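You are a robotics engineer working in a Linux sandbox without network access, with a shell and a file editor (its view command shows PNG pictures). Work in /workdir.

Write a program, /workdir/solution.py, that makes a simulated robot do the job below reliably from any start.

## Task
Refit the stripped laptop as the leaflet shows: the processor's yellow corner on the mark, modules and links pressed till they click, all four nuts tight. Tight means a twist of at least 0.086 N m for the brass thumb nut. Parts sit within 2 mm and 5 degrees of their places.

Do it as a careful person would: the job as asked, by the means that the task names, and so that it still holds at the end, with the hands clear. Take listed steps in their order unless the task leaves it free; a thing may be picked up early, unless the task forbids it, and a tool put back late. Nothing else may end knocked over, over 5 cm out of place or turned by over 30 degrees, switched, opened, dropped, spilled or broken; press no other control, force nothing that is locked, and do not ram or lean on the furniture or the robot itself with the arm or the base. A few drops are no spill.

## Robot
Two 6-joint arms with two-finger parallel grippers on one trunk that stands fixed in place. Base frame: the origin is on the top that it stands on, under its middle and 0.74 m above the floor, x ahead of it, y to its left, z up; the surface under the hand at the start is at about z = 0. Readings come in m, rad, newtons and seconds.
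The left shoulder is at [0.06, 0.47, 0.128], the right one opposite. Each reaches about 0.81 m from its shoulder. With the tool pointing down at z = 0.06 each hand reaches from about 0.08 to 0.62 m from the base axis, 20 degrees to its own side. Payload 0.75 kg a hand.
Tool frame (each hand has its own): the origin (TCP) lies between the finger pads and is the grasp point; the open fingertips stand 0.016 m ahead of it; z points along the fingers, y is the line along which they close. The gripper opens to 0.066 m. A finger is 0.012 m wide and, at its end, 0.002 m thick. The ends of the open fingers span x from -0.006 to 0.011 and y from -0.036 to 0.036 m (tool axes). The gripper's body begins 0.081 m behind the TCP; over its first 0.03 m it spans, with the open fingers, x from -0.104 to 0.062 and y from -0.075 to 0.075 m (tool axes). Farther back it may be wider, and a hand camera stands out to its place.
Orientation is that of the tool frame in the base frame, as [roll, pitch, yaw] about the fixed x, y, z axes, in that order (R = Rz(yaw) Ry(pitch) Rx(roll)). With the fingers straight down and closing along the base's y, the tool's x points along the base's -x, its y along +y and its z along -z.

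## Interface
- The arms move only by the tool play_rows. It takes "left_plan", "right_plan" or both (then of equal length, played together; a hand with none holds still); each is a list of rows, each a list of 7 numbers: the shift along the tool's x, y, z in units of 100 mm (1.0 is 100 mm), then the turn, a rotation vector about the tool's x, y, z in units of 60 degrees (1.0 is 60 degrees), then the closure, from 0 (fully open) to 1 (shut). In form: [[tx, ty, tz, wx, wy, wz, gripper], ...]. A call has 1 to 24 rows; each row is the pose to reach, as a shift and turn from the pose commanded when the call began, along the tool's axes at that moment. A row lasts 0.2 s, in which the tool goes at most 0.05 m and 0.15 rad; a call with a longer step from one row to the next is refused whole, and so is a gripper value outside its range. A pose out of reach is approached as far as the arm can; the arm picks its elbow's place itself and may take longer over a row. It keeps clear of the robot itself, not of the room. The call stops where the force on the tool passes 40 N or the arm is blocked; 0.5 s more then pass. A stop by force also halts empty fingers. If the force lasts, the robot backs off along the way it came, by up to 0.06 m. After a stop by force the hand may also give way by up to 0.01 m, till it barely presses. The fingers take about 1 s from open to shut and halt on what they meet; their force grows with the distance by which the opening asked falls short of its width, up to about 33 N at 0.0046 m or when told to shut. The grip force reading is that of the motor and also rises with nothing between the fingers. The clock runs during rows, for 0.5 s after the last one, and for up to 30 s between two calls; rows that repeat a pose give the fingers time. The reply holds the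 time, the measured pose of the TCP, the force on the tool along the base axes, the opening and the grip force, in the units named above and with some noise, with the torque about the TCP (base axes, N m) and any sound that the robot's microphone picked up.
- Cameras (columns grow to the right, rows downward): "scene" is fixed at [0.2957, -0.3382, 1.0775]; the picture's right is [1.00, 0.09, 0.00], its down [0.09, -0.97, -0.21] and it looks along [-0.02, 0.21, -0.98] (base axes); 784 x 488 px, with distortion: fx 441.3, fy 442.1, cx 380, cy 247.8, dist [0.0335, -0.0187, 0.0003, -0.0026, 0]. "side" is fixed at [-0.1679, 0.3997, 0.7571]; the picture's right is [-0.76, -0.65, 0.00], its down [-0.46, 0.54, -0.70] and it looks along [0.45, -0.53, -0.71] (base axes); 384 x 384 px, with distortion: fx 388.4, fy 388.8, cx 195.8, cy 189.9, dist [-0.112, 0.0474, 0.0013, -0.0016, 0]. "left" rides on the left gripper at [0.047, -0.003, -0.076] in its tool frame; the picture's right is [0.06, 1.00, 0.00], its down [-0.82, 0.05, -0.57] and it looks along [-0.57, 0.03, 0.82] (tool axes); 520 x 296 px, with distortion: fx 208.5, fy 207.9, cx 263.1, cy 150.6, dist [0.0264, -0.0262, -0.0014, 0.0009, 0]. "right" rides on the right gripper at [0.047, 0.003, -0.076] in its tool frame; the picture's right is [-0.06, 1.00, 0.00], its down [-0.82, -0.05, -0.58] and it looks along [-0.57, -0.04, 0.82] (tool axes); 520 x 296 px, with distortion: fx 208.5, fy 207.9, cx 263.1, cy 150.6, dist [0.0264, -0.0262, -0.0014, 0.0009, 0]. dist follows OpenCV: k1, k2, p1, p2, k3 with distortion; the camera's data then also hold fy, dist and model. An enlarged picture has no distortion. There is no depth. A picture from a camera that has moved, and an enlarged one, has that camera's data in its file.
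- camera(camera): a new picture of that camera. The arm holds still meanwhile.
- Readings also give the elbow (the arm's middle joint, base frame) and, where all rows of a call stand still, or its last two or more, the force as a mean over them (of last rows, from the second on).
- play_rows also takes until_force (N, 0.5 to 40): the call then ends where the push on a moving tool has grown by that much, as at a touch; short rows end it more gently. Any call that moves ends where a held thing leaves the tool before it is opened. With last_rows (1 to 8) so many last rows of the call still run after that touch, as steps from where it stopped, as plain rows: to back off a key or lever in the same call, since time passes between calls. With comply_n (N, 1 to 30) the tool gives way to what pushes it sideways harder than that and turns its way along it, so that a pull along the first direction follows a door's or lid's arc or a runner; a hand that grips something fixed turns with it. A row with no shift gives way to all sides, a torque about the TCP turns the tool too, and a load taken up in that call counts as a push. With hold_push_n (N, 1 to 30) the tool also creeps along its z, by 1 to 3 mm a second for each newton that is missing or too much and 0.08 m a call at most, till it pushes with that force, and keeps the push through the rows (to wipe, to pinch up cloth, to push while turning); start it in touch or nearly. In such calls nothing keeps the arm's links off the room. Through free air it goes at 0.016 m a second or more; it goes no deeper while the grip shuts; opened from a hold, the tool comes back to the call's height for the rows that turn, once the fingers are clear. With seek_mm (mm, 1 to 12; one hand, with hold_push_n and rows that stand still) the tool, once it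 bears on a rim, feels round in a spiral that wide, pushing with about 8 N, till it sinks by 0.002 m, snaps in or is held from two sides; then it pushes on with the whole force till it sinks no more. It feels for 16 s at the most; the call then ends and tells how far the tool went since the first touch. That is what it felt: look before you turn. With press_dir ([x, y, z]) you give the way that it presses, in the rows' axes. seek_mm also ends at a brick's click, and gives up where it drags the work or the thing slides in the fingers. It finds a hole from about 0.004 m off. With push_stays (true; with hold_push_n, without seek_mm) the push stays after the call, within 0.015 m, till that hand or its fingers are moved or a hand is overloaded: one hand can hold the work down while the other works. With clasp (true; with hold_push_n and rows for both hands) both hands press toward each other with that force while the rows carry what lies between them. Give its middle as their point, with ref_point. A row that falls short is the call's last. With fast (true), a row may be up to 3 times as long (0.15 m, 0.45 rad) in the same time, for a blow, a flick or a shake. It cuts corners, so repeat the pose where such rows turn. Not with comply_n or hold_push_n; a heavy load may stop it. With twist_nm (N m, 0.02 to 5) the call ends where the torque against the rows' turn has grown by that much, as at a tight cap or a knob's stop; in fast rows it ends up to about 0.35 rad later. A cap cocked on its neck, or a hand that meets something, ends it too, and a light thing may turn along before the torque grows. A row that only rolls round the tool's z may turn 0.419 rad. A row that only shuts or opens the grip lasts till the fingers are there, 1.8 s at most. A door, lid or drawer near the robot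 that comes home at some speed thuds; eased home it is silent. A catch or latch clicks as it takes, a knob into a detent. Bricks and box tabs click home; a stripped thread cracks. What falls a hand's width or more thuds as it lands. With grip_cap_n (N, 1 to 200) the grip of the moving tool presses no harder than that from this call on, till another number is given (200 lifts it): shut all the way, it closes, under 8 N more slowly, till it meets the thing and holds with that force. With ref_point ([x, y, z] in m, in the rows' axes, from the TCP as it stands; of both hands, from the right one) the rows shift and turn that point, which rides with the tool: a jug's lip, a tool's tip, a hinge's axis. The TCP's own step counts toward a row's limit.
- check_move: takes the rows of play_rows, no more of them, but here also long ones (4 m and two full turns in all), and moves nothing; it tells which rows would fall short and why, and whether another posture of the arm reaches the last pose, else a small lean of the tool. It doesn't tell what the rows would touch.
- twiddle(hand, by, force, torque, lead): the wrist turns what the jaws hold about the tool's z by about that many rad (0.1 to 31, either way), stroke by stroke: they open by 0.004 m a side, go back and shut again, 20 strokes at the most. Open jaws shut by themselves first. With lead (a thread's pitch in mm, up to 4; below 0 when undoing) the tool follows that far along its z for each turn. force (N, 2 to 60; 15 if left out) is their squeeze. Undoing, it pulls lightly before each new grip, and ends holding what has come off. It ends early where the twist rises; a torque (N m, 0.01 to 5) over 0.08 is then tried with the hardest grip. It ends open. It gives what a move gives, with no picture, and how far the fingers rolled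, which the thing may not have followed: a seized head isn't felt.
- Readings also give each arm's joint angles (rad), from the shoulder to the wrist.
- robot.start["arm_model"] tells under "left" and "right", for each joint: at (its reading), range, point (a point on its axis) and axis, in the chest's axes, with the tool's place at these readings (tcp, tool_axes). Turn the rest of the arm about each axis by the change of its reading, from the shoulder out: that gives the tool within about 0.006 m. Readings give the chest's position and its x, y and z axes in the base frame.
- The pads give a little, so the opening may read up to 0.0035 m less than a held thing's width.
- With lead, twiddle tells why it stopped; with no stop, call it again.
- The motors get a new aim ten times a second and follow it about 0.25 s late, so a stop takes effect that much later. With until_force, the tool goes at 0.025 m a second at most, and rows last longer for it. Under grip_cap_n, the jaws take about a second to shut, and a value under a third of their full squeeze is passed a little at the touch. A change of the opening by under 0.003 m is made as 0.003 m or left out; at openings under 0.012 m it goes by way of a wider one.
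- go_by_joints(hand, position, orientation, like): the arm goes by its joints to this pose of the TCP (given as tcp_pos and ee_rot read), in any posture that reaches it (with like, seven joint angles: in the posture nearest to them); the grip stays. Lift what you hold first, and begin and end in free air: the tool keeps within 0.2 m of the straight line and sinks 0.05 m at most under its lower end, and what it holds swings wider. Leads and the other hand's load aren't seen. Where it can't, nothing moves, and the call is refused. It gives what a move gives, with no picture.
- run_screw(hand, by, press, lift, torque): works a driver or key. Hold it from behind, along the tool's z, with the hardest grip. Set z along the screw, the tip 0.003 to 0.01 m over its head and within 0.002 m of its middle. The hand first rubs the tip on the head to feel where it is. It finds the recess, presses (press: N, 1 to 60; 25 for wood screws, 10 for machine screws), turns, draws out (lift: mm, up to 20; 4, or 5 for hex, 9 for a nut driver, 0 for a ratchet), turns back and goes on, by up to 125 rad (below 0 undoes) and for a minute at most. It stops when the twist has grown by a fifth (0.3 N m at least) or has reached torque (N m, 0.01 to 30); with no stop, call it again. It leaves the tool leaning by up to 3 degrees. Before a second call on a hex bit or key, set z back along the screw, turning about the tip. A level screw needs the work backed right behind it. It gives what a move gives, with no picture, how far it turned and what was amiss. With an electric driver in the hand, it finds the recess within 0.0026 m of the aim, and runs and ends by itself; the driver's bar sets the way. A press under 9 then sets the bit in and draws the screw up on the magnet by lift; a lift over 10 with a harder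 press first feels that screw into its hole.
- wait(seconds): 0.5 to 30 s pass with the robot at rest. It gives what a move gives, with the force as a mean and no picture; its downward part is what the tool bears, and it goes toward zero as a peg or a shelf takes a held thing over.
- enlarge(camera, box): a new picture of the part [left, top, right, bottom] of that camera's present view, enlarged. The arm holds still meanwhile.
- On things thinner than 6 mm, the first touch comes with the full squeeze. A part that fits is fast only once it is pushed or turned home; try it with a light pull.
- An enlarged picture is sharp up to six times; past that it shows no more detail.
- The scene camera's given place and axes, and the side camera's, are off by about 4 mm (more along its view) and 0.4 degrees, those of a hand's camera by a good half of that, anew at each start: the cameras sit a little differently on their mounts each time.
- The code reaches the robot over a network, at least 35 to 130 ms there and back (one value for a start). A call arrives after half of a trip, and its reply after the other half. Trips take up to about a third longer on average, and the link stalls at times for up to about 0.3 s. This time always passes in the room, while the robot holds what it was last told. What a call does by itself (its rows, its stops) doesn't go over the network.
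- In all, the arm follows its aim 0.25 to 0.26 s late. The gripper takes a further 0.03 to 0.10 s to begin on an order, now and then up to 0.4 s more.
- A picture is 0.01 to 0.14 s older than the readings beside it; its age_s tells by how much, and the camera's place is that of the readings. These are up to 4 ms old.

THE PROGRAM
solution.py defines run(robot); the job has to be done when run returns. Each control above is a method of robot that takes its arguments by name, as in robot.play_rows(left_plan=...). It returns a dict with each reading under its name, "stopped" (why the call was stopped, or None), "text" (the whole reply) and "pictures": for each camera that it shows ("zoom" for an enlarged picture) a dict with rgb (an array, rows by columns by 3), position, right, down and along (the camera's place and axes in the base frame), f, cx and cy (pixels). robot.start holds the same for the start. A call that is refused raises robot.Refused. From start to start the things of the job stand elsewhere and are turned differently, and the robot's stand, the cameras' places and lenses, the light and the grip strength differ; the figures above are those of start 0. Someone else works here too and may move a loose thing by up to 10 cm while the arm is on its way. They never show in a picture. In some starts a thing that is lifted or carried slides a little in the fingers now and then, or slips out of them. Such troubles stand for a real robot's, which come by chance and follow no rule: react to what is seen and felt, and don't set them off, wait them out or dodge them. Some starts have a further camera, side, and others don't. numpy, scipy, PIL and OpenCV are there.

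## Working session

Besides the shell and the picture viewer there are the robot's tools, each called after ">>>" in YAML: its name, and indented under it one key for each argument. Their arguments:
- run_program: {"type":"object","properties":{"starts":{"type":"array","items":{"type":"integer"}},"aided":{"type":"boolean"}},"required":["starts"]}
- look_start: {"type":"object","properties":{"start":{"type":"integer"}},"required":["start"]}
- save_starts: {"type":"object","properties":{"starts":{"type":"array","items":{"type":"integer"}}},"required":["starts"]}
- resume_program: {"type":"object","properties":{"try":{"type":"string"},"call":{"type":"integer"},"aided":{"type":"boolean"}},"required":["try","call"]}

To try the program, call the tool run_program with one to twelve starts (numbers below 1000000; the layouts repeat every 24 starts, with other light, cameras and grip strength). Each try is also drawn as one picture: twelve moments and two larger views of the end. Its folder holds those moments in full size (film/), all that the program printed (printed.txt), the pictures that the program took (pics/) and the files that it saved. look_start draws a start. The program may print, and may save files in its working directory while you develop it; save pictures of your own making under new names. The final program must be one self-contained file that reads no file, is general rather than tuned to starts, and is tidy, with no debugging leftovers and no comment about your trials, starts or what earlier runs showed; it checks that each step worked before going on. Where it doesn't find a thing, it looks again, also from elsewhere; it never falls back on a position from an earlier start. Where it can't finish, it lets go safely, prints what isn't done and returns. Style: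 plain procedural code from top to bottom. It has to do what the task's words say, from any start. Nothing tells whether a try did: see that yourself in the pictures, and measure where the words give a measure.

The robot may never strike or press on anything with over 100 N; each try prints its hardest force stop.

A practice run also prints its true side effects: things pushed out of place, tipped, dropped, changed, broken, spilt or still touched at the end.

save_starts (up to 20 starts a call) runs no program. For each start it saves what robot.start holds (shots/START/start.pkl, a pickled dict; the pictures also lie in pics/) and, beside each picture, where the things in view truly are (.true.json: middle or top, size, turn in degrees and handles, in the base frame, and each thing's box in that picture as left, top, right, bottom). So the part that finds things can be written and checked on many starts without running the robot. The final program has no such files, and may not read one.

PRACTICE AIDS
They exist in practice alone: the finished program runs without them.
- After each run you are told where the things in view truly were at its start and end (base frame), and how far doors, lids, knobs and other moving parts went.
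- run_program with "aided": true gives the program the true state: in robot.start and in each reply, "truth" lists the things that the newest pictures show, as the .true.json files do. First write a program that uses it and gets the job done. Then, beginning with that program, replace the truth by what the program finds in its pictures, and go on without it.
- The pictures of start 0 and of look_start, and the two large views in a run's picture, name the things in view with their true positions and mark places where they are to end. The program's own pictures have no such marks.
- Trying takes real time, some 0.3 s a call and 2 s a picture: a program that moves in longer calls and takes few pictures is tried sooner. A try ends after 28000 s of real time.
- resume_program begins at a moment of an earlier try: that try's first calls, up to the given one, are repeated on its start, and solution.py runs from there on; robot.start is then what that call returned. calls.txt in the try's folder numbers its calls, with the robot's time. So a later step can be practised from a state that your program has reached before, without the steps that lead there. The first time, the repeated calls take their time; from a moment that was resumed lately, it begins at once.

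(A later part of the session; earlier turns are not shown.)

>>> run_program:
  starts: [51,52,53,54,55,56,59,60,61,62,63,68]

```text
start 51: the program ran to its end; ended at 2711 s after 2081 calls; force stops 0; side effects: none; picture: runs/031_start51/film.png
truly, at the start (base frame, m): blower fan middle [0.394, 0.191, 0.014], turned -90.0 degrees; blue marked speaker middle [0.188, 0.22, 0.015], turned -31.0 degrees; blower fan middle [0.213, -0.38, 0.014], turned 158.0 degrees; red marked speaker middle [0.159, -0.256, 0.011], turned -82.0 degrees; processor middle [0.381, -0.356, 0.017], turned -90.0 degrees; copper heat sink middle [0.464, -0.041, 0.017], turned -90.0 degrees; purple port board middle [0.306, -0.355, 0.02], turned -90.0 degrees; flat battery middle [0.474, 0.259, 0.015], turned -90.0 degrees; memory module middle [0.393, 0.289, 0.018], turned -90.0 degrees; solid state drive middle [0.473, -0.281, 0.019], turned -90.0 degrees; memory module middle [0.331, 0.289, 0.018], turned -90.0 degrees; solid state drive middle [0.473, -0.396, 0.019], turned -90.0 degrees; radio card middle [0.269, 0.289, 0.018], turned -90.0 degrees; yellow link middle [0.384, -0.293, 0.012], turned -3.0 degrees; red link middle [0.5, -0.269, 0.012], turned 155.0 degrees; brass thumb nut middle [0.12, 0.176, 0.005], turned -94.0 degrees
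truly, at the end (base frame, m): blower fan middle [0.373, 0.078, 0.023], turned -91.0 degrees; blue marked speaker middle [0.234, 0.092, 0.023], turned -90.0 degrees; blower fan middle [0.373, -0.162, 0.023], turned -90.0 degrees; red marked speaker middle [0.233, -0.175, 0.023], turned -90.0 degrees; processor middle [0.368, -0.041, 0.025], turned -90.0 degrees; copper heat sink middle [0.379, -0.042, 0.026], turned -90.0 degrees; purple port board middle [0.316, -0.17, 0.022], turned -91.0 degrees; flat battery middle [0.241, -0.042, 0.023], turned -90.0 degrees; memory module middle [0.316, -0.082, 0.025], turned -90.0 degrees; solid state drive middle [0.32, 0.077, 0.027], turned -91.0 degrees; memory module middle [0.316, -0.002, 0.025], turned -90.0 degrees; solid state drive middle [0.282, 0.077, 0.027], turned -90.0 degrees; radio card middle [0.274, -0.162, 0.025], turned -92.0 degrees; yellow link middle [0.315, -0.138, 0.027], turned -90.0 degrees; red link middle [0.276, -0.042, 0.027], turned -90.0 degrees; brass thumb nut middle [0.351, -0.009, 0.034], turned 118.0 degrees
All parts are fitted.

start 52: the program ran to its end; ended at 2529 s after 1786 calls; force stops 0; side effects: none; picture: runs/031_start52/film.png
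truly, at the start (base frame, m): blower fan middle [0.394, 0.191, 0.014], turned -90.0 degrees; blue marked speaker middle [0.154, 0.281, 0.01], turned 98.0 degrees; blower fan middle [0.394, -0.273, 0.014], turned -90.0 degrees; red marked speaker middle [0.02, -0.187, 0.006], turned 84.0 degrees; processor middle [0.381, -0.356, 0.017], turned -90.0 degrees; copper heat sink middle [0.464, -0.041, 0.017], turned -90.0 degrees; purple port board middle [0.306, -0.355, 0.02], turned -90.0 degrees; flat battery middle [0.535, 0.286, 0.013], turned -173.0 degrees; memory module middle [0.393, 0.289, 0.018], turned -90.0 degrees; solid state drive middle [0.473, -0.281, 0.019], turned -90.0 degrees; memory module middle [0.331, 0.289, 0.018], turned -90.0 degrees; solid state drive middle [0.473, -0.396, 0.019], turned -90.0 degrees; radio card middle [0.269, 0.289, 0.018], turned -90.0 degrees; yellow link middle [0.314, -0.45, 0.012], turned 170.0 degrees; red link middle [0.418, -0.447, 0.012], turned -155.0 degrees; brass thumb nut middle [0.202, 0.175, 0.013], turned -113.0 degrees
truly, at the end (base frame, m): blower fan middle [0.394, 0.191, 0.014], turned -90.0 degrees; blue marked speaker middle [0.079, 0.327, 0.006], turned 86.0 degrees; blower fan middle [0.394, -0.273, 0.014], turned -90.0 degrees; red marked speaker middle [0.02, -0.187, 0.006], turned 84.0 degrees; processor middle [0.381, -0.356, 0.017], turned -90.0 degrees; copper heat sink middle [0.464, -0.041, 0.017], turned -90.0 degrees; purple port board middle [0.306, -0.355, 0.02], turned -90.0 degrees; flat battery middle [0.535, 0.286, 0.013], turned -173.0 degrees; memory module middle [0.393, 0.289, 0.018], turned -90.0 degrees; solid state drive middle [0.473, -0.281, 0.019], turned -90.0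 degrees; memory module middle [0.331, 0.289, 0.018], turned -90.0 degrees; solid state drive middle [0.473, -0.396, 0.019], turned -90.0 degrees; radio card middle [0.269, 0.289, 0.018], turned -90.0 degrees; yellow link middle [0.314, -0.45, 0.012], turned 170.0 degrees; red link middle [0.418, -0.447, 0.012], turned -155.0 degrees; brass thumb nut middle [0.202, 0.175, 0.013], turned -113.0 degrees
Not done: a blue speaker is not fitted; a red speaker is not fitted; a fan is not fitted; a fan is not fitted; a port board is not fitted; a processor is not fitted; a heat sink is not fitted; a nut is not fitted; a nut is not fitted; a radio card is not fitted; a drive is not fitted; a drive is not fitted; a memory module is not fitted; a memory module is not fitted; a battery is not fitted; a nut is not fitted; a nut is not fitted; a red link is not fitted; a yellow link is not fitted

start 53: the program ran to its end; ended at 2828 s after 2132 calls; force stops 0; side effects: none; picture: runs/031_start53/film.png
truly, at the start (base frame, m): blower fan middle [0.448, 0.193, 0.014], turned -146.0 degrees; blue marked speaker middle [0.293, 0.177, 0.014], turned -90.0 degrees; blower fan middle [0.309, -0.489, 0.011], turned 175.0 degrees; red marked speaker middle [0.238, -0.25, 0.014], turned -64.0 degrees; processor middle [0.381, -0.356, 0.017], turned -90.0 degrees; copper heat sink middle [0.464, -0.041, 0.017], turned -90.0 degrees; purple port board middle [0.306, -0.355, 0.02], turned -90.0 degrees; flat battery middle [0.543, 0.301, 0.013], turned -169.0 degrees; memory module middle [0.393, 0.289, 0.018], turned -90.0 degrees; solid state drive middle [0.473, -0.281, 0.019], turned -90.0 degrees; memory module middle [0.331, 0.289, 0.018], turned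 -90.0 degrees; solid state drive middle [0.473, -0.396, 0.019], turned -90.0 degrees; radio card middle [0.269, 0.289, 0.018], turned -90.0 degrees; yellow link middle [0.214, -0.404, 0.012], turned 112.0 degrees; red link middle [0.538, -0.466, 0.004], turned 132.0 degrees; brass thumb nut middle [0.07, 0.15, 0.005], turned 121.0 degrees
truly, at the end (base frame, m): blower fan middle [0.373, 0.079, 0.023], turned -90.0 degrees; blue marked speaker middle [0.233, 0.093, 0.023], turned -90.0 degrees; blower fan middle [0.373, -0.161, 0.023], turned -90.0 degrees; red marked speaker middle [0.234, -0.175, 0.023], turned -90.0 degrees; processor middle [0.368, -0.041, 0.025], turned -90.0 degrees; copper heat sink middle [0.379, -0.042, 0.026], turned -90.0 degrees; purple port board middle [0.316, -0.17, 0.022], turned -90.0 degrees; flat battery middle [0.242, -0.041, 0.023], turned -90.0 degrees; memory module middle [0.317, -0.081, 0.025], turned -90.0 degrees; solid state drive middle [0.32, 0.078, 0.027], turned -91.0 degrees; memory module middle [0.316, -0.001, 0.025], turned -90.0 degrees; solid state drive middle [0.282, 0.078, 0.027], turned -90.0 degrees; radio card middle [0.275, -0.161, 0.025], turned -91.0 degrees; yellow link middle [0.316, -0.137, 0.027], turned -89.0 degrees; red link middle [0.276, -0.041, 0.027], turned -90.0 degrees; brass thumb nut middle [0.235, 0.06, 0.034], turned -172.0 degrees
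All parts are fitted.

start 54: the program ran to its end; ended at 3196 s after 2562 calls; force stops 0; side effects: none; picture: runs/031_start54/film.png
truly, at the start (base frame, m): blower fan middle [0.394, 0.141, 0.014], turned -90.0 degrees; blue marked speaker middle [0.085, 0.193, 0.006], turned -21.0 degrees; blower fan middle [0.539, -0.406, 0.011], turned 177.0 degrees; red marked speaker middle [0.293, -0.309, 0.014], turned -90.0 degrees; processor middle [0.381, -0.406, 0.017], turned -90.0 degrees; copper heat sink middle [0.464, -0.091, 0.017], turned -90.0 degrees; purple port board middle [0.306, -0.405, 0.02], turned -90.0 degrees; flat battery middle [0.474, 0.209, 0.015], turned -90.0 degrees; memory module middle [0.393, 0.239, 0.018], turned -90.0 degrees; solid state drive middle [0.473, -0.331, 0.019], turned -90.0 degrees; memory module middle [0.331, 0.239, 0.018], turned -90.0 degrees; solid state drive middle [0.473, -0.446, 0.019], turned -90.0 degrees; radio card middle [0.269, 0.239, 0.018], turned -90.0 degrees; yellow link middle [0.424, -0.292, 0.012], turned -96.0 degrees; red link middle [0.219, -0.454, 0.012], turned -159.0 degrees; brass thumb nut middle [0.203, 0.239, 0.013], turned 65.0 degrees
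truly, at the end (base frame, m): blower fan middle [0.374, 0.029, 0.023], turned -90.0 degrees; blue marked speaker middle [0.234, 0.044, 0.023], turned -90.0 degrees; blower fan middle [0.373, -0.211, 0.023], turned -90.0 degrees; red marked speaker middle [0.233, -0.224, 0.023], turned -90.0 degrees; processor middle [0.368, -0.09, 0.025], turned -90.0 degrees; copper heat sink middle [0.379, -0.091, 0.026], turned -90.0 degrees; purple port board middle [0.316, -0.22, 0.022], turned -91.0 degrees; flat battery middle [0.242, -0.09, 0.023], turned -90.0 degrees; memory module middle [0.317, -0.13, 0.025], turned -91.0 degrees; solid state drive middle [0.321, 0.029, 0.027], turned -91.0 degrees; memory module middle [0.317, -0.05, 0.025], turned -91.0 degrees; solid state drive middle [0.283, 0.029, 0.027], turned -90.0 degrees; radio card middle [0.274, -0.21, 0.025], turned -90.0 degrees; yellow link middle [0.316, -0.186, 0.027], turned -91.0 degrees; red link middle [0.277, -0.09, 0.027], turned -90.0 degrees; brass thumb nut middle [0.352, -0.058, 0.034], turned -89.0 degrees
All parts are fitted.

start 55: the program ran to its end; ended at 2519 s after 1920 calls; force stops 0; side effects: none; picture: runs/031_start55/film.png
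truly, at the start (base frame, m): blower fan middle [0.394, 0.141, 0.014], turned -90.0 degrees; blue marked speaker middle [0.285, 0.153, 0.014], turned 83.0 degrees; blower fan middle [0.214, -0.487, 0.014], turned 166.0 degrees; red marked speaker middle [0.021, -0.228, 0.006], turned 52.0 degrees; processor middle [0.381, -0.406, 0.017], turned -90.0 degrees; copper heat sink middle [0.464, -0.091, 0.017], turned -90.0 degrees; purple port board middle [0.306, -0.405, 0.02], turned -90.0 degrees; flat battery middle [0.474, 0.209, 0.015], turned -90.0 degrees; memory module middle [0.393, 0.239, 0.018], turned -90.0 degrees; solid state drive middle [0.473, -0.331, 0.019], turned -90.0 degrees; memory module middle [0.331, 0.239, 0.018], turned -90.0 degrees; solid state drive middle [0.473, -0.446, 0.019], turned -90.0 degrees; radio card middle [0.269, 0.239, 0.018], turned -90.0 degrees; yellow link middle [0.542, -0.481, 0.004], turned 175.0 degrees; red link middle [0.293, -0.493, 0.012], turned 118.0 degrees; brass thumb nut middle [0.063, 0.167, 0.005], turned 123.0 degrees
truly, at the end (base frame, m): blower fan middle [0.373, 0.029, 0.023], turned -90.0 degrees; blue marked speaker middle [0.233, 0.043, 0.023], turned -90.0 degrees; blower fan middle [0.373, -0.211, 0.023], turned -90.0 degrees; red marked speaker middle [0.233, -0.225, 0.023], turned -90.0 degrees; processor middle [0.368, -0.091, 0.025], turned -90.0 degrees; copper heat sink middle [0.379, -0.092, 0.026], turned -90.0 degrees; purple port board middle [0.315, -0.22, 0.022], turned -90.0 degrees; flat battery middle [0.241, -0.092, 0.023], turned -90.0 degrees; memory module middle [0.316, -0.131, 0.025], turned -91.0 degrees; solid state drive middle [0.32, 0.028, 0.027], turned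 -91.0 degrees; memory module middle [0.316, -0.051, 0.025], turned -90.0 degrees; solid state drive middle [0.282, 0.028, 0.027], turned -90.0 degrees; radio card middle [0.274, -0.211, 0.025], turned -90.0 degrees; yellow link middle [0.315, -0.187, 0.027], turned -90.0 degrees; red link middle [0.276, -0.091, 0.027], turned -90.0 degrees; brass thumb nut middle [0.235, -0.192, 0.034], turned 12.0 degrees
All parts are fitted.

start 56: the program ran to its end; ended at 2492 s after 2018 calls; force stops 0; side effects: none; picture: runs/031_start56/film.png
truly, at the start (base frame, m): blower fan middle [0.394, 0.141, 0.014], turned -90.0 degrees; blue marked speaker middle [0.293, 0.127, 0.014], turned -90.0 degrees; blower fan middle [0.335, -0.543, 0.011], turned 40.0 degrees; red marked speaker middle [0.293, -0.309, 0.014], turned -90.0 degrees; processor middle [0.381, -0.406, 0.017], turned -90.0 degrees; copper heat sink middle [0.464, -0.091, 0.017], turned -90.0 degrees; purple port board middle [0.306, -0.405, 0.02], turned -90.0 degrees; flat battery middle [0.474, 0.209, 0.015], turned -90.0 degrees; memory module middle [0.393, 0.239, 0.018], turned -90.0 degrees; solid state drive middle [0.473, -0.331, 0.019], turned -90.0 degrees; memory module middle [0.331, 0.239, 0.018], turned -90.0 degrees; solid state drive middle [0.473, -0.446, 0.019], turned -90.0 degrees; radio card middle [0.269, 0.239, 0.018], turned -90.0 degrees; yellow link middle [0.436, -0.509, 0.012], turned 81.0 degrees; red link middle [0.29, -0.45, 0.012], turned -117.0 degrees; brass thumb nut middle [0.128, 0.05, 0.005], turned 160.0 degrees
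truly, at the end (base frame, m): blower fan middle [0.373, 0.028, 0.023], turned -90.0 degrees; blue marked speaker middle [0.233, 0.042, 0.023], turned -90.0 degrees; blower fan middle [0.373, -0.211, 0.023], turned -90.0 degrees; red marked speaker middle [0.233, -0.225, 0.023], turned -90.0 degrees; processor middle [0.367, -0.091, 0.025], turned -90.0 degrees; copper heat sink middle [0.379, -0.092, 0.026], turned -90.0 degrees; purple port board middle [0.315, -0.22, 0.022], turned -90.0 degrees; flat battery middle [0.241, -0.092, 0.023], turned -90.0 degrees; memory module middle [0.316, -0.131, 0.025], turned -90.0 degrees; solid state drive middle [0.32, 0.028, 0.027], turned -90.0 degrees; memory module middle [0.316, -0.051, 0.025], turned -90.0 degrees; solid state drive middle [0.282, 0.028, 0.027], turned -90.0 degrees; radio card middle [0.274, -0.211, 0.025], turned -90.0 degrees; yellow link middle [0.315, -0.187, 0.027], turned -90.0 degrees; red link middle [0.276, -0.091, 0.027], turned -90.0 degrees; brass thumb nut middle [0.235, 0.01, 0.034], turned 54.0 degrees
All parts are fitted.

start 59: the program ran to its end; ended at 2565 s after 2071 calls; force stops 0; side effects: none; picture: runs/031_start59/film.png
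truly, at the start (base frame, m): blower fan middle [0.424, 0.204, 0.014], turned 147.0 degrees; blue marked speaker middle [0.067, 0.106, 0.006], turned 111.0 degrees; blower fan middle [0.394, -0.273, 0.014], turned -90.0 degrees; red marked speaker middle [0.197, -0.264, 0.014], turned -18.0 degrees; processor middle [0.381, -0.356, 0.017], turned -90.0 degrees; copper heat sink middle [0.464, -0.041, 0.017], turned -90.0 degrees; purple port board middle [0.306, -0.355, 0.02], turned -90.0 degrees; flat battery middle [0.541, 0.304, 0.013], turned -16.0 degrees; memory module middle [0.393, 0.289, 0.018], turned -90.0 degrees; solid state drive middle [0.473, -0.281, 0.019], turned -90.0 degrees; memory module middle [0.331, 0.289, 0.018], turned -90.0 degrees; solid state drive middle [0.473, -0.396, 0.019], turned -90.0 degrees; radio card middle [0.269, 0.289, 0.018], turned -90.0 degrees; yellow link middle [0.374, -0.393, 0.012], turned 39.0 degrees; red link middle [0.445, -0.454, 0.012], turned -155.0 degrees; brass thumb nut middle [0.128, 0.038, 0.005], turned -133.0 degrees
truly, at the end (base frame, m): blower fan middle [0.373, 0.079, 0.023], turned -90.0 degrees; blue marked speaker middle [0.234, 0.092, 0.023], turned -90.0 degrees; blower fan middle [0.372, -0.161, 0.023], turned -90.0 degrees; red marked speaker middle [0.233, -0.175, 0.023], turned -90.0 degrees; processor middle [0.368, -0.041, 0.025], turned -90.0 degrees; copper heat sink middle [0.379, -0.042, 0.026], turned -90.0 degrees; purple port board middle [0.315, -0.17, 0.022], turned -91.0 degrees; flat battery middle [0.241, -0.041, 0.023], turned -90.0 degrees; memory module middle [0.316, -0.081, 0.025], turned -90.0 degrees; solid state drive middle [0.32, 0.078, 0.027], turned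 -91.0 degrees; memory module middle [0.316, -0.001, 0.025], turned -90.0 degrees; solid state drive middle [0.282, 0.078, 0.027], turned -90.0 degrees; radio card middle [0.274, -0.161, 0.025], turned -90.0 degrees; yellow link middle [0.315, -0.137, 0.027], turned -90.0 degrees; red link middle [0.276, -0.041, 0.027], turned -90.0 degrees; brass thumb nut middle [0.351, -0.008, 0.034], turned 51.0 degrees
All parts are fitted.

start 60: the program ran to its end; ended at 2304 s after 1872 calls; force stops 0; side effects: none; picture: runs/031_start60/film.png
truly, at the start (base frame, m): blower fan middle [0.394, 0.191, 0.014], turned -90.0 degrees; blue marked speaker middle [0.073, 0.111, 0.006], turned 6.0 degrees; blower fan middle [0.353, -0.492, 0.011], turned 92.0 degrees; red marked speaker middle [0.067, -0.164, 0.006], turned 133.0 degrees; processor middle [0.381, -0.356, 0.017], turned -90.0 degrees; copper heat sink middle [0.464, -0.041, 0.017], turned -90.0 degrees; purple port board middle [0.306, -0.355, 0.02], turned -90.0 degrees; flat battery middle [0.474, 0.259, 0.015], turned -90.0 degrees; memory module middle [0.393, 0.289, 0.018], turned -90.0 degrees; solid state drive middle [0.473, -0.281, 0.019], turned -90.0 degrees; memory module middle [0.331, 0.289, 0.018], turned -90.0 degrees; solid state drive middle [0.473, -0.396, 0.019], turned -90.0 degrees; radio card middle [0.269, 0.289, 0.018], turned -90.0 degrees; yellow link middle [0.513, -0.424, 0.012], turned 170.0 degrees; red link middle [0.291, -0.404, 0.012], turned 56.0 degrees; brass thumb nut middle [0.136, 0.155, 0.005], turned -19.0 degrees
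truly, at the end (base frame, m): blower fan middle [0.373, 0.079, 0.023], turned -90.0 degrees; blue marked speaker middle [0.233, 0.093, 0.023], turned -90.0 degrees; blower fan middle [0.373, -0.161, 0.023], turned -90.0 degrees; red marked speaker middle [0.233, -0.175, 0.023], turned -90.0 degrees; processor middle [0.368, -0.04, 0.025], turned -90.0 degrees; copper heat sink middle [0.379, -0.041, 0.026], turned -90.0 degrees; purple port board middle [0.315, -0.17, 0.022], turned -90.0 degrees; flat battery middle [0.241, -0.041, 0.023], turned -90.0 degrees; memory module middle [0.316, -0.081, 0.025], turned -90.0 degrees; solid state drive middle [0.32, 0.078, 0.027], turned -91.0 degrees; memory module middle [0.316, -0.001, 0.025], turned -91.0 degrees; solid state drive middle [0.282, 0.078, 0.027], turned -91.0 degrees; radio card middle [0.274, -0.161, 0.025], turned -90.0 degrees; yellow link middle [0.315, -0.137, 0.027], turned -90.0 degrees; red link middle [0.276, -0.041, 0.027], turned -90.0 degrees; brass thumb nut middle [0.235, 0.06, 0.034], turned 16.0 degrees
All parts are fitted.

start 61: the program ran to its end; ended at 2481 s after 2039 calls; force stops 0; side effects: none; picture: runs/031_start61/film.png
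truly, at the start (base frame, m): blower fan middle [0.394, 0.191, 0.014], turned -90.0 degrees; blue marked speaker middle [0.279, 0.221, 0.014], turned -73.0 degrees; blower fan middle [0.3, -0.496, 0.011], turned -76.0 degrees; red marked speaker middle [0.194, -0.313, 0.014], turned -176.0 degrees; processor middle [0.381, -0.356, 0.017], turned -90.0 degrees; copper heat sink middle [0.464, -0.041, 0.017], turned -90.0 degrees; purple port board middle [0.306, -0.355, 0.02], turned -90.0 degrees; flat battery middle [0.474, 0.259, 0.015], turned -90.0 degrees; memory module middle [0.393, 0.289, 0.018], turned -90.0 degrees; solid state drive middle [0.473, -0.281, 0.019], turned -90.0 degrees; memory module middle [0.331, 0.289, 0.018], turned -90.0 degrees; solid state drive middle [0.473, -0.396, 0.019], turned -90.0 degrees; radio card middle [0.269, 0.289, 0.018], turned -90.0 degrees; yellow link middle [0.498, -0.387, 0.012], turned -4.0 degrees; red link middle [0.401, -0.467, 0.012], turned -146.0 degrees; brass thumb nut middle [0.186, 0.23, 0.013], turned -104.0 degrees
truly, at the end (base frame, m): blower fan middle [0.374, 0.079, 0.023], turned -90.0 degrees; blue marked speaker middle [0.234, 0.094, 0.023], turned -90.0 degrees; blower fan middle [0.374, -0.16, 0.023], turned -90.0 degrees; red marked speaker middle [0.234, -0.174, 0.023], turned -90.0 degrees; processor middle [0.368, -0.04, 0.025], turned -90.0 degrees; copper heat sink middle [0.379, -0.041, 0.026], turned -90.0 degrees; purple port board middle [0.315, -0.169, 0.022], turned -90.0 degrees; flat battery middle [0.242, -0.04, 0.023], turned -90.0 degrees; memory module middle [0.317, -0.08, 0.025], turned -90.0 degrees; solid state drive middle [0.321, 0.079, 0.027], turned -90.0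 degrees; memory module middle [0.317, 0.0, 0.025], turned -91.0 degrees; solid state drive middle [0.283, 0.079, 0.027], turned -91.0 degrees; radio card middle [0.275, -0.16, 0.025], turned -89.0 degrees; yellow link middle [0.316, -0.136, 0.027], turned -90.0 degrees; red link middle [0.277, -0.04, 0.027], turned -90.0 degrees; brass thumb nut middle [0.236, -0.141, 0.034], turned 71.0 degrees
All parts are fitted.

start 62: the program ran to its end; ended at 2506 s after 1925 calls; force stops 0; side effects: none; picture: runs/031_start62/film.png
truly, at the start (base frame, m): blower fan middle [0.352, 0.205, 0.014], turned -77.0 degrees; blue marked speaker middle [0.22, 0.239, 0.014], turned -63.0 degrees; blower fan middle [0.398, -0.259, 0.014], turned 100.0 degrees; red marked speaker middle [0.236, -0.256, 0.014], turned 9.0 degrees; processor middle [0.381, -0.356, 0.017], turned -90.0 degrees; copper heat sink middle [0.464, -0.041, 0.017], turned -90.0 degrees; purple port board middle [0.306, -0.355, 0.02], turned -90.0 degrees; flat battery middle [0.474, 0.259, 0.015], turned -90.0 degrees; memory module middle [0.393, 0.289, 0.018], turned -90.0 degrees; solid state drive middle [0.473, -0.281, 0.019], turned -90.0 degrees; memory module middle [0.331, 0.289, 0.018], turned -90.0 degrees; solid state drive middle [0.473, -0.396, 0.019], turned -90.0 degrees; radio card middle [0.269, 0.289, 0.018], turned -90.0 degrees; yellow link middle [0.54, -0.415, 0.004], turned 18.0 degrees; red link middle [0.239, -0.453, 0.012], turned -34.0 degrees; brass thumb nut middle [0.159, 0.063, 0.005], turned -5.0 degrees
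truly, at the end (base frame, m): blower fan middle [0.373, 0.078, 0.023], turned -90.0 degrees; blue marked speaker middle [0.233, 0.092, 0.023], turned -90.0 degrees; blower fan middle [0.372, -0.162, 0.023], turned -90.0 degrees; red marked speaker middle [0.233, -0.175, 0.023], turned -90.0 degrees; processor middle [0.367, -0.041, 0.025], turned -90.0 degrees; copper heat sink middle [0.379, -0.042, 0.026], turned -90.0 degrees; purple port board middle [0.315, -0.17, 0.022], turned -90.0 degrees; flat battery middle [0.241, -0.042, 0.023], turned -90.0 degrees; memory module middle [0.316, -0.081, 0.025], turned -91.0 degrees; solid state drive middle [0.32, 0.078, 0.027], turned -90.0 degrees; memory module middle [0.316, -0.001, 0.025], turned -90.0 degrees; solid state drive middle [0.282, 0.078, 0.027], turned -90.0 degrees; radio card middle [0.274, -0.161, 0.025], turned -91.0 degrees; yellow link middle [0.315, -0.137, 0.027], turned -89.0 degrees; red link middle [0.276, -0.041, 0.027], turned -90.0 degrees; brass thumb nut middle [0.351, -0.074, 0.034], turned 148.0 degrees
All parts are fitted.

start 63: the program ran to its end; ended at 2622 s after 2006 calls; force stops 0; side effects: none; picture: runs/031_start63/film.png
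truly, at the start (base frame, m): blower fan middle [0.394, 0.191, 0.014], turned -90.0 degrees; blue marked speaker middle [0.036, 0.232, 0.006], turned -19.0 degrees; blower fan middle [0.337, -0.252, 0.014], turned 11.0 degrees; red marked speaker middle [0.075, -0.269, 0.006], turned -107.0 degrees; processor middle [0.381, -0.356, 0.017], turned -90.0 degrees; copper heat sink middle [0.464, -0.041, 0.017], turned -90.0 degrees; purple port board middle [0.306, -0.355, 0.02], turned -90.0 degrees; flat battery middle [0.474, 0.259, 0.015], turned -90.0 degrees; memory module middle [0.393, 0.289, 0.018], turned -90.0 degrees; solid state drive middle [0.473, -0.281, 0.019], turned -90.0 degrees; memory module middle [0.331, 0.289, 0.018], turned -90.0 degrees; solid state drive middle [0.473, -0.396, 0.019], turned -90.0 degrees; radio card middle [0.269, 0.289, 0.018], turned -90.0 degrees; yellow link middle [0.427, -0.458, 0.012], turned -10.0 degrees; red link middle [0.23, -0.42, 0.012], turned 87.0 degrees; brass thumb nut middle [0.243, 0.176, 0.013], turned 84.0 degrees
truly, at the end (base frame, m): blower fan middle [0.372, 0.08, 0.023], turned -91.0 degrees; blue marked speaker middle [0.233, 0.096, 0.023], turned -91.0 degrees; blower fan middle [0.369, -0.159, 0.023], turned -91.0 degrees; red marked speaker middle [0.23, -0.171, 0.023], turned -90.0 degrees; processor middle [0.365, -0.039, 0.025], turned -91.0 degrees; copper heat sink middle [0.377, -0.04, 0.026], turned -91.0 degrees; purple port board middle [0.312, -0.167, 0.022], turned -91.0 degrees; flat battery middle [0.239, -0.037, 0.023], turned -91.0 degrees; memory module middle [0.314, -0.079, 0.025], turned -91.0 degrees; solid state drive middle [0.319, 0.08, 0.027], turned -91.0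 degrees; memory module middle [0.315, 0.001, 0.025], turned -90.0 degrees; solid state drive middle [0.281, 0.081, 0.027], turned -91.0 degrees; radio card middle [0.271, -0.158, 0.026], turned -90.0 degrees; yellow link middle [0.312, -0.135, 0.027], turned -91.0 degrees; red link middle [0.274, -0.038, 0.027], turned -91.0 degrees; brass thumb nut middle [0.349, -0.006, 0.034], turned 171.0 degrees
All parts are fitted.

start 68: the program ran to its end; ended at 5699 s after 4638 calls; force stops 0; side effects: none; picture: runs/031_start68/film.png
truly, at the start (base frame, m): blower fan middle [0.394, 0.191, 0.014], turned -90.0 degrees; blue marked speaker middle [0.193, 0.298, 0.014], turned 0.0 degrees; blower fan middle [0.365, -0.273, 0.014], turned 93.0 degrees; red marked speaker middle [0.293, -0.258, 0.014], turned -90.0 degrees; processor middle [0.381, -0.356, 0.017], turned -90.0 degrees; copper heat sink middle [0.464, -0.041, 0.017], turned -90.0 degrees; purple port board middle [0.306, -0.355, 0.02], turned -90.0 degrees; flat battery middle [0.474, 0.259, 0.015], turned -90.0 degrees; memory module middle [0.393, 0.289, 0.018], turned -90.0 degrees; solid state drive middle [0.473, -0.281, 0.019], turned -90.0 degrees; memory module middle [0.331, 0.289, 0.018], turned -90.0 degrees; solid state drive middle [0.473, -0.396, 0.019], turned -90.0 degrees; radio card middle [0.269, 0.289, 0.018], turned -90.0 degrees; yellow link middle [0.294, -0.491, 0.004], turned -19.0 degrees; red link middle [0.537, -0.29, 0.004], turned -17.0 degrees; brass thumb nut middle [0.284, 0.203, 0.013], turned -55.0 degrees
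truly, at the end (base frame, m): blower fan middle [0.372, 0.08, 0.023], turned -90.0 degrees; blue marked speaker middle [0.233, 0.093, 0.023], turned -90.0 degrees; blower fan middle [0.374, -0.16, 0.023], turned -90.0 degrees; red marked speaker middle [0.234, -0.174, 0.023], turned -89.0 degrees; processor middle [0.368, -0.039, 0.025], turned -90.0 degrees; copper heat sink middle [0.379, -0.04, 0.026], turned -90.0 degrees; purple port board middle [0.316, -0.169, 0.022], turned -90.0 degrees; flat battery middle [0.241, -0.041, 0.023], turned -90.0 degrees; memory module middle [0.316, -0.08, 0.025], turned -90.0 degrees; solid state drive middle [0.319, 0.079, 0.027], turned -89.0 degrees; memory module middle [0.316, 0.0, 0.025], turned -90.0 degrees; solid state drive middle [0.281, 0.079, 0.027], turned -90.0 degrees; radio card middle [0.275, -0.16, 0.025], turned -90.0 degrees; yellow link middle [0.294, -0.491, 0.004], turned -19.0 degrees; red link middle [0.537, -0.29, 0.004], turned -17.0 degrees; brass thumb nut middle [0.351, -0.007, 0.034], turned 20.0 degrees
Not done: a red link is not fitted; a yellow link is not fitted
```

```bash
cd /workdir; grep -v -E "opening|travel|learn|park|match other|steer|check_move|survey" runs/031_start52/log.txt | awk '/===== blue/{p=1} p' | head -40 | cut -c1-220; echo; grep -v -E "opening|travel|learn|park|match other|steer|check_move" runs/031_start68/log.txt | awk '/===== red link/{p=1} p' | head -90 | cut -c1-200
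```

```text
 146    254  ===== blue speaker 0
 148    254   plan blue speaker [-317.0 -144.9 5.8 h-171.8 t8.1] left lean 0 cost 0.2 final True open 50 hold [-0.  -2.4 20. ] goal [-138.0 -76.0 17.0 h0.0 t0.0] 0s
 155    265    recognise bluespeaker [-317.9 -144.9 5.1 h-172.3 t7.7] s0.80 d [ 1.   0.  -0.7][ 0.2 -1.1 -0.6] d048_rbluespeaker
 155    265   spot -> True
 156    265   plan blue speaker [-317.9 -144.9 5.1 h-172.3 t7.7] left lean 0 cost 0.0 final True open 50 hold [-0.  -2.4 20. ] goal [-138.0 -76.0 17.0 h0.0 t0.0] 0s
 159    270    match bluespeaker [-318.5 -145.9 4.5 h-171.9 t7.7] s-0.20 d [ 0.8  1.  -0.5][0.  0.  0.4] d049_bluespeaker
 159    270   take -> False
 160    270   plan blue speaker [-317.9 -144.9 5.1 h-172.3 t7.7] left lean 0 cost 0.2 final True open 50 hold [ -0.  -10.4  21.2] goal [-138.0 -76.0 17.0 h0.0 t0.0] 0s
 164    274    recognise bluespeaker [-315.9 -152.4 5.0 h-179.8 t0.0] s-0.13 d [-1.   7.6  0.9][ 7.7 -0.4 -7.5] d050_rbluespeaker
 164    274   spot -> False
 169    280        adopt bluespeaker [-363.1 -221.7 0.8 h175.7 t0.2] [0.82]
 169    280   search -> True 3s
 172    280   plan blue speaker [-363.1 -221.7 0.8 h175.7 t0.2] left lean -10 cost 1.3 final True open 50 hold [ 0.   1.6 21.1] goal [-138.0 -76.0 17.0 h0.0 t0.0] 0s
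 177    292    recognise bluespeaker [-362.9 -221.8 0.7 h175.8 t1.6] s0.53 d [-0.2  0.1 -0.1][-1.2  0.7  0.1] d052_rbluespeaker
 177    292   spot -> True
 182    292   plan blue speaker [-362.9 -221.9 0.7 h175.8 t1.7] left lean 10 cost 1.7 final True open 50 hold [ -0.  -11.1  20.2] goal [-138.0 -76.0 17.0 h0.0 t0.0] 1s
 183    301      REPLY play_rows None {'left hand out of reach, approached as far as the arm can': "row 24 (row 24: the arm would meet the robot's body; short by 0.0 m and 0.157 rad)"}
 185    302    match bluespeaker [-363.1 -221.9 0.4 h176.0 t0.9] s0.79 d [ 0.2  0.1 -0.3][ 0.6 -0.5  0.1] d053_bluespeaker
 194    311       REPLY play_rows None {'left hand out of reach, approached as far as the arm can': "row 1 (row 1: the arm would meet the robot's body; short by 0.003 m and 0.0 rad)"}
 194    311    grip -> False
 195    313   take -> False
 199    313   plan blue speaker [-363.1 -221.9 0.4 h176.0 t0.9] left lean -10 cost 1.5 final True open 50 hold [ 0.  -6.4 22.3] goal [-138.0 -76.0 17.0 h0.0 t0.0] 1s
 207    327    recognise bluespeaker [-363.2 -222.2 0.1 h175.7 t0.4] s0.53 d [ 0.1  0.4 -0.4][ 0.4 -0.4 -0.3] d054_rbluespeaker
 207    327   spot -> True
 244    327   plan blue speaker [-363.2 -222.2 0.1 h175.7 t0.4] None 6s
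 278    383        adopt bluespeaker [-363.5 -221.5 -0.6 h176.2 t0.1] [0.82]
 278    383   search -> True 20s
 281    383   plan blue speaker [-363.5 -221.5 -0.6 h176.2 t0.1] left lean -10 cost 1.3 final True open 50 hold [ 0.   1.6 21.1] goal [-138.0 -76.0 17.0 h0.0 t0.0] 0s
 287    396    recognise bluespeaker [-363.1 -222.4 -0.3 h175.8 t0.4] s0.53 d [-0.4  0.9  0.4][-0.3  0.1 -0.4] d063_rbluespeaker
 287    396   spot -> True
 324    396   plan blue speaker [-362.9 -221.8 0.6 h175.9 t1.7] None 6s
 393    504        adopt bluespeaker [-332.8 117.2 8.8 h-89.6 t0.0] [0.54]
 393    504   search -> True 37s
 395    504   plan blue speaker [-332.8 117.2 8.8 h-89.6 t0.0] left lean 20 cost 1.4 final True open 66 hold [ 0.1  0.  22. ] goal [-138.0 -76.0 17.0 h0.0 t0.0] 0s
 400    511    recognise bluespeaker [-332.6 117.5 20.9 h-91.5 t16.5] s-0.01 d [-0.3  0.2 12.1][-16.5   0.5  -1.9] d079_rbluespeaker
 400    511   spot -> False
 580    820       adopt bluespeaker [-331.9 115.1 17.2 h90.9 t13.0] [0.67]
 580    820   search -> True 91s
 581    820   plan blue speaker [-331.9 115.1 17.2 h90.9 t13.0] left lean 0 cost 1.3 final True open 66 hold [ 6.4  0.  22. ] goal [-138.0 -76.0 17.0 h0.0 t0.0] 0s
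 588    830    recognise bluespeaker [-328.5 116.2 10.3 h-89.9 t0.0] s-0.05 d [ 0.6 -4.8 -6.1][  6.1  19.4 178. ] d114_rbluespeaker

2025   2516  ===== red link 0
2032   2527    survey 0s d260_survey 
2045   2532        adopt redlink [252.0 230.5 -1.9 h72.8 t0.1] [0.63]
2045   2532    survey 2s d263_survey redlink0.63 redlink0.35
2045   2532   search -> True 4s
2045   2532   plan red link [252.0 230.5 -1.9 h72.8 t0.1] None 3s
2050   2543    survey 0s d264_survey 
2063   2547    survey 2s d267_survey redlink0.63 redlink0.27
2076   2557    survey 2s d270_survey redlink0.63 redlink0.44 redlink0.30
2083   2568    survey 0s d271_survey redlink0.63 redlink0.44 redlink0.30
2088   2572    survey 0s d272_survey redlink0.63 redlink0.44 redlink0.30
2093   2577    survey 0s d273_survey redlink0.63 redlink0.44 redlink0.30
2098   2583    survey 0s d274_survey redlink0.63 redlink0.44 redlink0.30
2103   2587    survey 0s d275_survey redlink0.63 redlink0.44 redlink0.30
2108   2592    survey 0s d276_survey redlink0.63 redlink0.44 redlink0.30
2113   2599    survey 0s d277_survey redlink0.63 redlink0.44 redlink0.30
2118   2603    survey 0s d278_survey redlink0.63 redlink0.44 redlink0.30
2123   2609    survey 0s d279_survey redlink0.63 redlink0.44 redlink0.30
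2128   2615    survey 0s d280_survey redlink0.63 redlink0.44 redlink0.30
2133   2620    survey 0s d281_survey redlink0.63 redlink0.44 redlink0.30
2138   2626    survey 0s d282_survey redlink0.63 redlink0.44 redlink0.30
2145   2637    survey 0s d283_survey redlink0.63 redlink0.44 redlink0.44
2150   2641    survey 0s d284_survey redlink0.63 redlink0.44 redlink0.44
2155   2648    survey 0s d285_survey redlink0.63 redlink0.44 redlink0.44
2160   2656    survey 0s d286_survey redlink0.63 redlink0.44 redlink0.44
2165   2663    survey 1s d287_survey redlink0.63 redlink0.44 redlink0.44
2170   2670    survey 0s d288_survey redlink0.63 redlink0.44 redlink0.44
2175   2678    survey 0s d289_survey redlink0.63 redlink0.44 redlink0.44
2180   2685    survey 0s d290_survey redlink0.63 redlink0.44 redlink0.44
2185   2692    survey 0s d291_survey redlink0.63 redlink0.44 redlink0.44
2190   2696    survey 0s d292_survey redlink0.63 redlink0.44 redlink0.44
2195   2702    survey 0s d293_survey redlink0.63 redlink0.44 redlink0.44
2200   2708    survey 0s d294_survey redlink0.63 redlink0.44 redlink0.44
2205   2717    survey 0s d295_survey redlink0.63 redlink0.44 redlink0.44
2210   2721    survey 0s d296_survey redlink0.63 redlink0.44 redlink0.44
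2215   2728    survey 0s d297_survey redlink0.63 redlink0.44 redlink0.44
2215   2728       adopt redlink [0.6 -29.3 15.4 h-178.7 t0.0] [0.44]
2215   2728   search -> True 18s
2216   2728   plan red link [0.6 -29.3 15.4 h-178.7 t0.0] right lean 0 cost 0.6 final True open 38 hold [ 0.   2.4 20.5] goal [0.0 -29.0 22.6 h0.0 t0.0] 0s
2221   2734    recognise redlink [1.1 -30.6 19.4 h-178.6 t17.1] s0.10 d [-0.5  1.3  4. ][16.2  5.7  0.1] d298_rredlink
2221   2734   spot -> False
2227   2746    survey 1s d299_survey redlink0.51
2240   2753    survey 2s d302_survey redlink0.62 redlink0.51 redlink0.36
2253   2762    survey 2s d305_survey redlink0.62 redlink0.51 redlink0.44
2260   2775    survey 0s d306_survey redlink0.64 redlink0.62 redlink0.51
2265   2780    survey 1s d307_survey redlink0.64 redlink0.62 redlink0.51
2270   2787    survey 1s d308_survey redlink0.64 redlink0.62 redlink0.51
2277   2797    survey 0s d309_survey redlink0.64 redlink0.62 redlink0.51
2284   2808    survey 0s d310_survey redlink0.64 redlink0.62 redlink0.51
2291   2819    survey 0s d311_survey redlink0.64 redlink0.62 redlink0.51
2298   2829    survey 0s d312_survey redlink0.64 redlink0.62 redlink0.51
2303   2834    survey 0s d313_survey redlink0.64 redlink0.62 redlink0.51
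2310   2843    survey 0s d314_survey redlink0.64 redlink0.62 redlink0.51
2317   2854    survey 0s d315_survey redlink0.64 redlink0.62 redlink0.51
2322   2858    survey 0s d316_survey redlink0.64 redlink0.62 redlink0.51
2329   2869    survey 0s d317_survey redlink0.64 redlink0.62 redlink0.51
2336   2877    survey 0s d318_survey redlink0.64 redlink0.62 redlink0.51
2343   2884    survey 0s d319_survey redlink0.64 redlink0.62 redlink0.51
2350   2892    survey 0s d320_survey redlink0.64 redlink0.62 redlink0.51
2357   2900    survey 0s d321_survey redlink0.64 redlink0.62 redlink0.51
2364   2909    survey 0s d322_survey redlink0.64 redlink0.62 redlink0.51
2371   2918    survey 0s d323_survey redlink0.64 redlink0.62 redlink0.51
2378   2929    survey 0s d324_survey redlink0.64 redlink0.62 redlink0.51
2385   2942    survey 0s d325_survey redlink0.64 redlink0.62 redlink0.51
2392   2950    survey 0s d326_survey redlink0.64 redlink0.62 redlink0.51
2399   2956    survey 0s d327_survey redlink0.64 redlink0.62 redlink0.51
2406   2963    survey 0s d328_survey redlink0.64 redlink0.62 redlink0.51
2413   2970    survey 0s d329_survey redlink0.64 redlink0.62 redlink0.51
2418   2975    survey 0s d330_survey redlink0.64 redlink0.62 redlink0.51
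2425   2986    survey 0s d331_survey redlink0.64 redlink0.62 redlink0.51
2432   2998    survey 0s d332_survey redlink0.64 redlink0.62 redlink0.51
2432   2998       adopt redlink [0.9 -29.3 15.4 h-178.6 t0.0] [0.64]
2432   2998   search -> True 21s
2433   2998   plan red link [0.9 -29.3 15.4 h-178.6 t0.0] right lean 0 cost 0.6 final True open 38 hold [-0.  -2.4 20.5] goal [0.0 -29.0 22.6 h0.0 t0.0] 0s
2440   3008    recognise redlink [0.1 -29.0 14.9 h-177.5 t9.8] s0.13 d [ 0.7 -0.3 -0.5][-7.1 -6.7  1. ] d333_rredlink
2440   3008   spot -> False
2445   3015    survey 1s d334_survey redlink0.48
2458   3021    survey 2s d337_survey redlink0.48 redlink0.45 redlink0.36
2471   3031    survey 1s d340_survey redlink0.48 redlink0.45 redlink0.43
2478   3044    survey 1s d341_survey redlink0.48 redlink0.45 redlink0.43
2483   3049    survey 1s d342_survey redlink0.48 redlink0.45 redlink0.43
2490   3060    survey 0s d343_survey redlink0.48 redlink0.45 redlink0.43
2497   3068    survey 1s d344_survey redlink0.48 redlink0.45 redlink0.43
2504   3078    survey 0s d345_survey redlink0.48 redlink0.45 redlink0.43
2511   3089    survey 0s d346_survey redlink0.48 redlink0.45 redlink0.43
2516   3096    survey 0s d347_survey redlink0.48 redlink0.45 redlink0.43
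2523   3106    survey 0s d348_survey redlink0.48 redlink0.45 redlink0.43
2530   3117    survey 0s d349_survey redlink0.48 redlink0.45 redlink0.43
2535   3123    survey 0s d350_survey redlink0.48 redlink0.45 redlink0.43
2542   3133    survey 0s d351_survey redlink0.48 redlink0.45 redlink0.43
```

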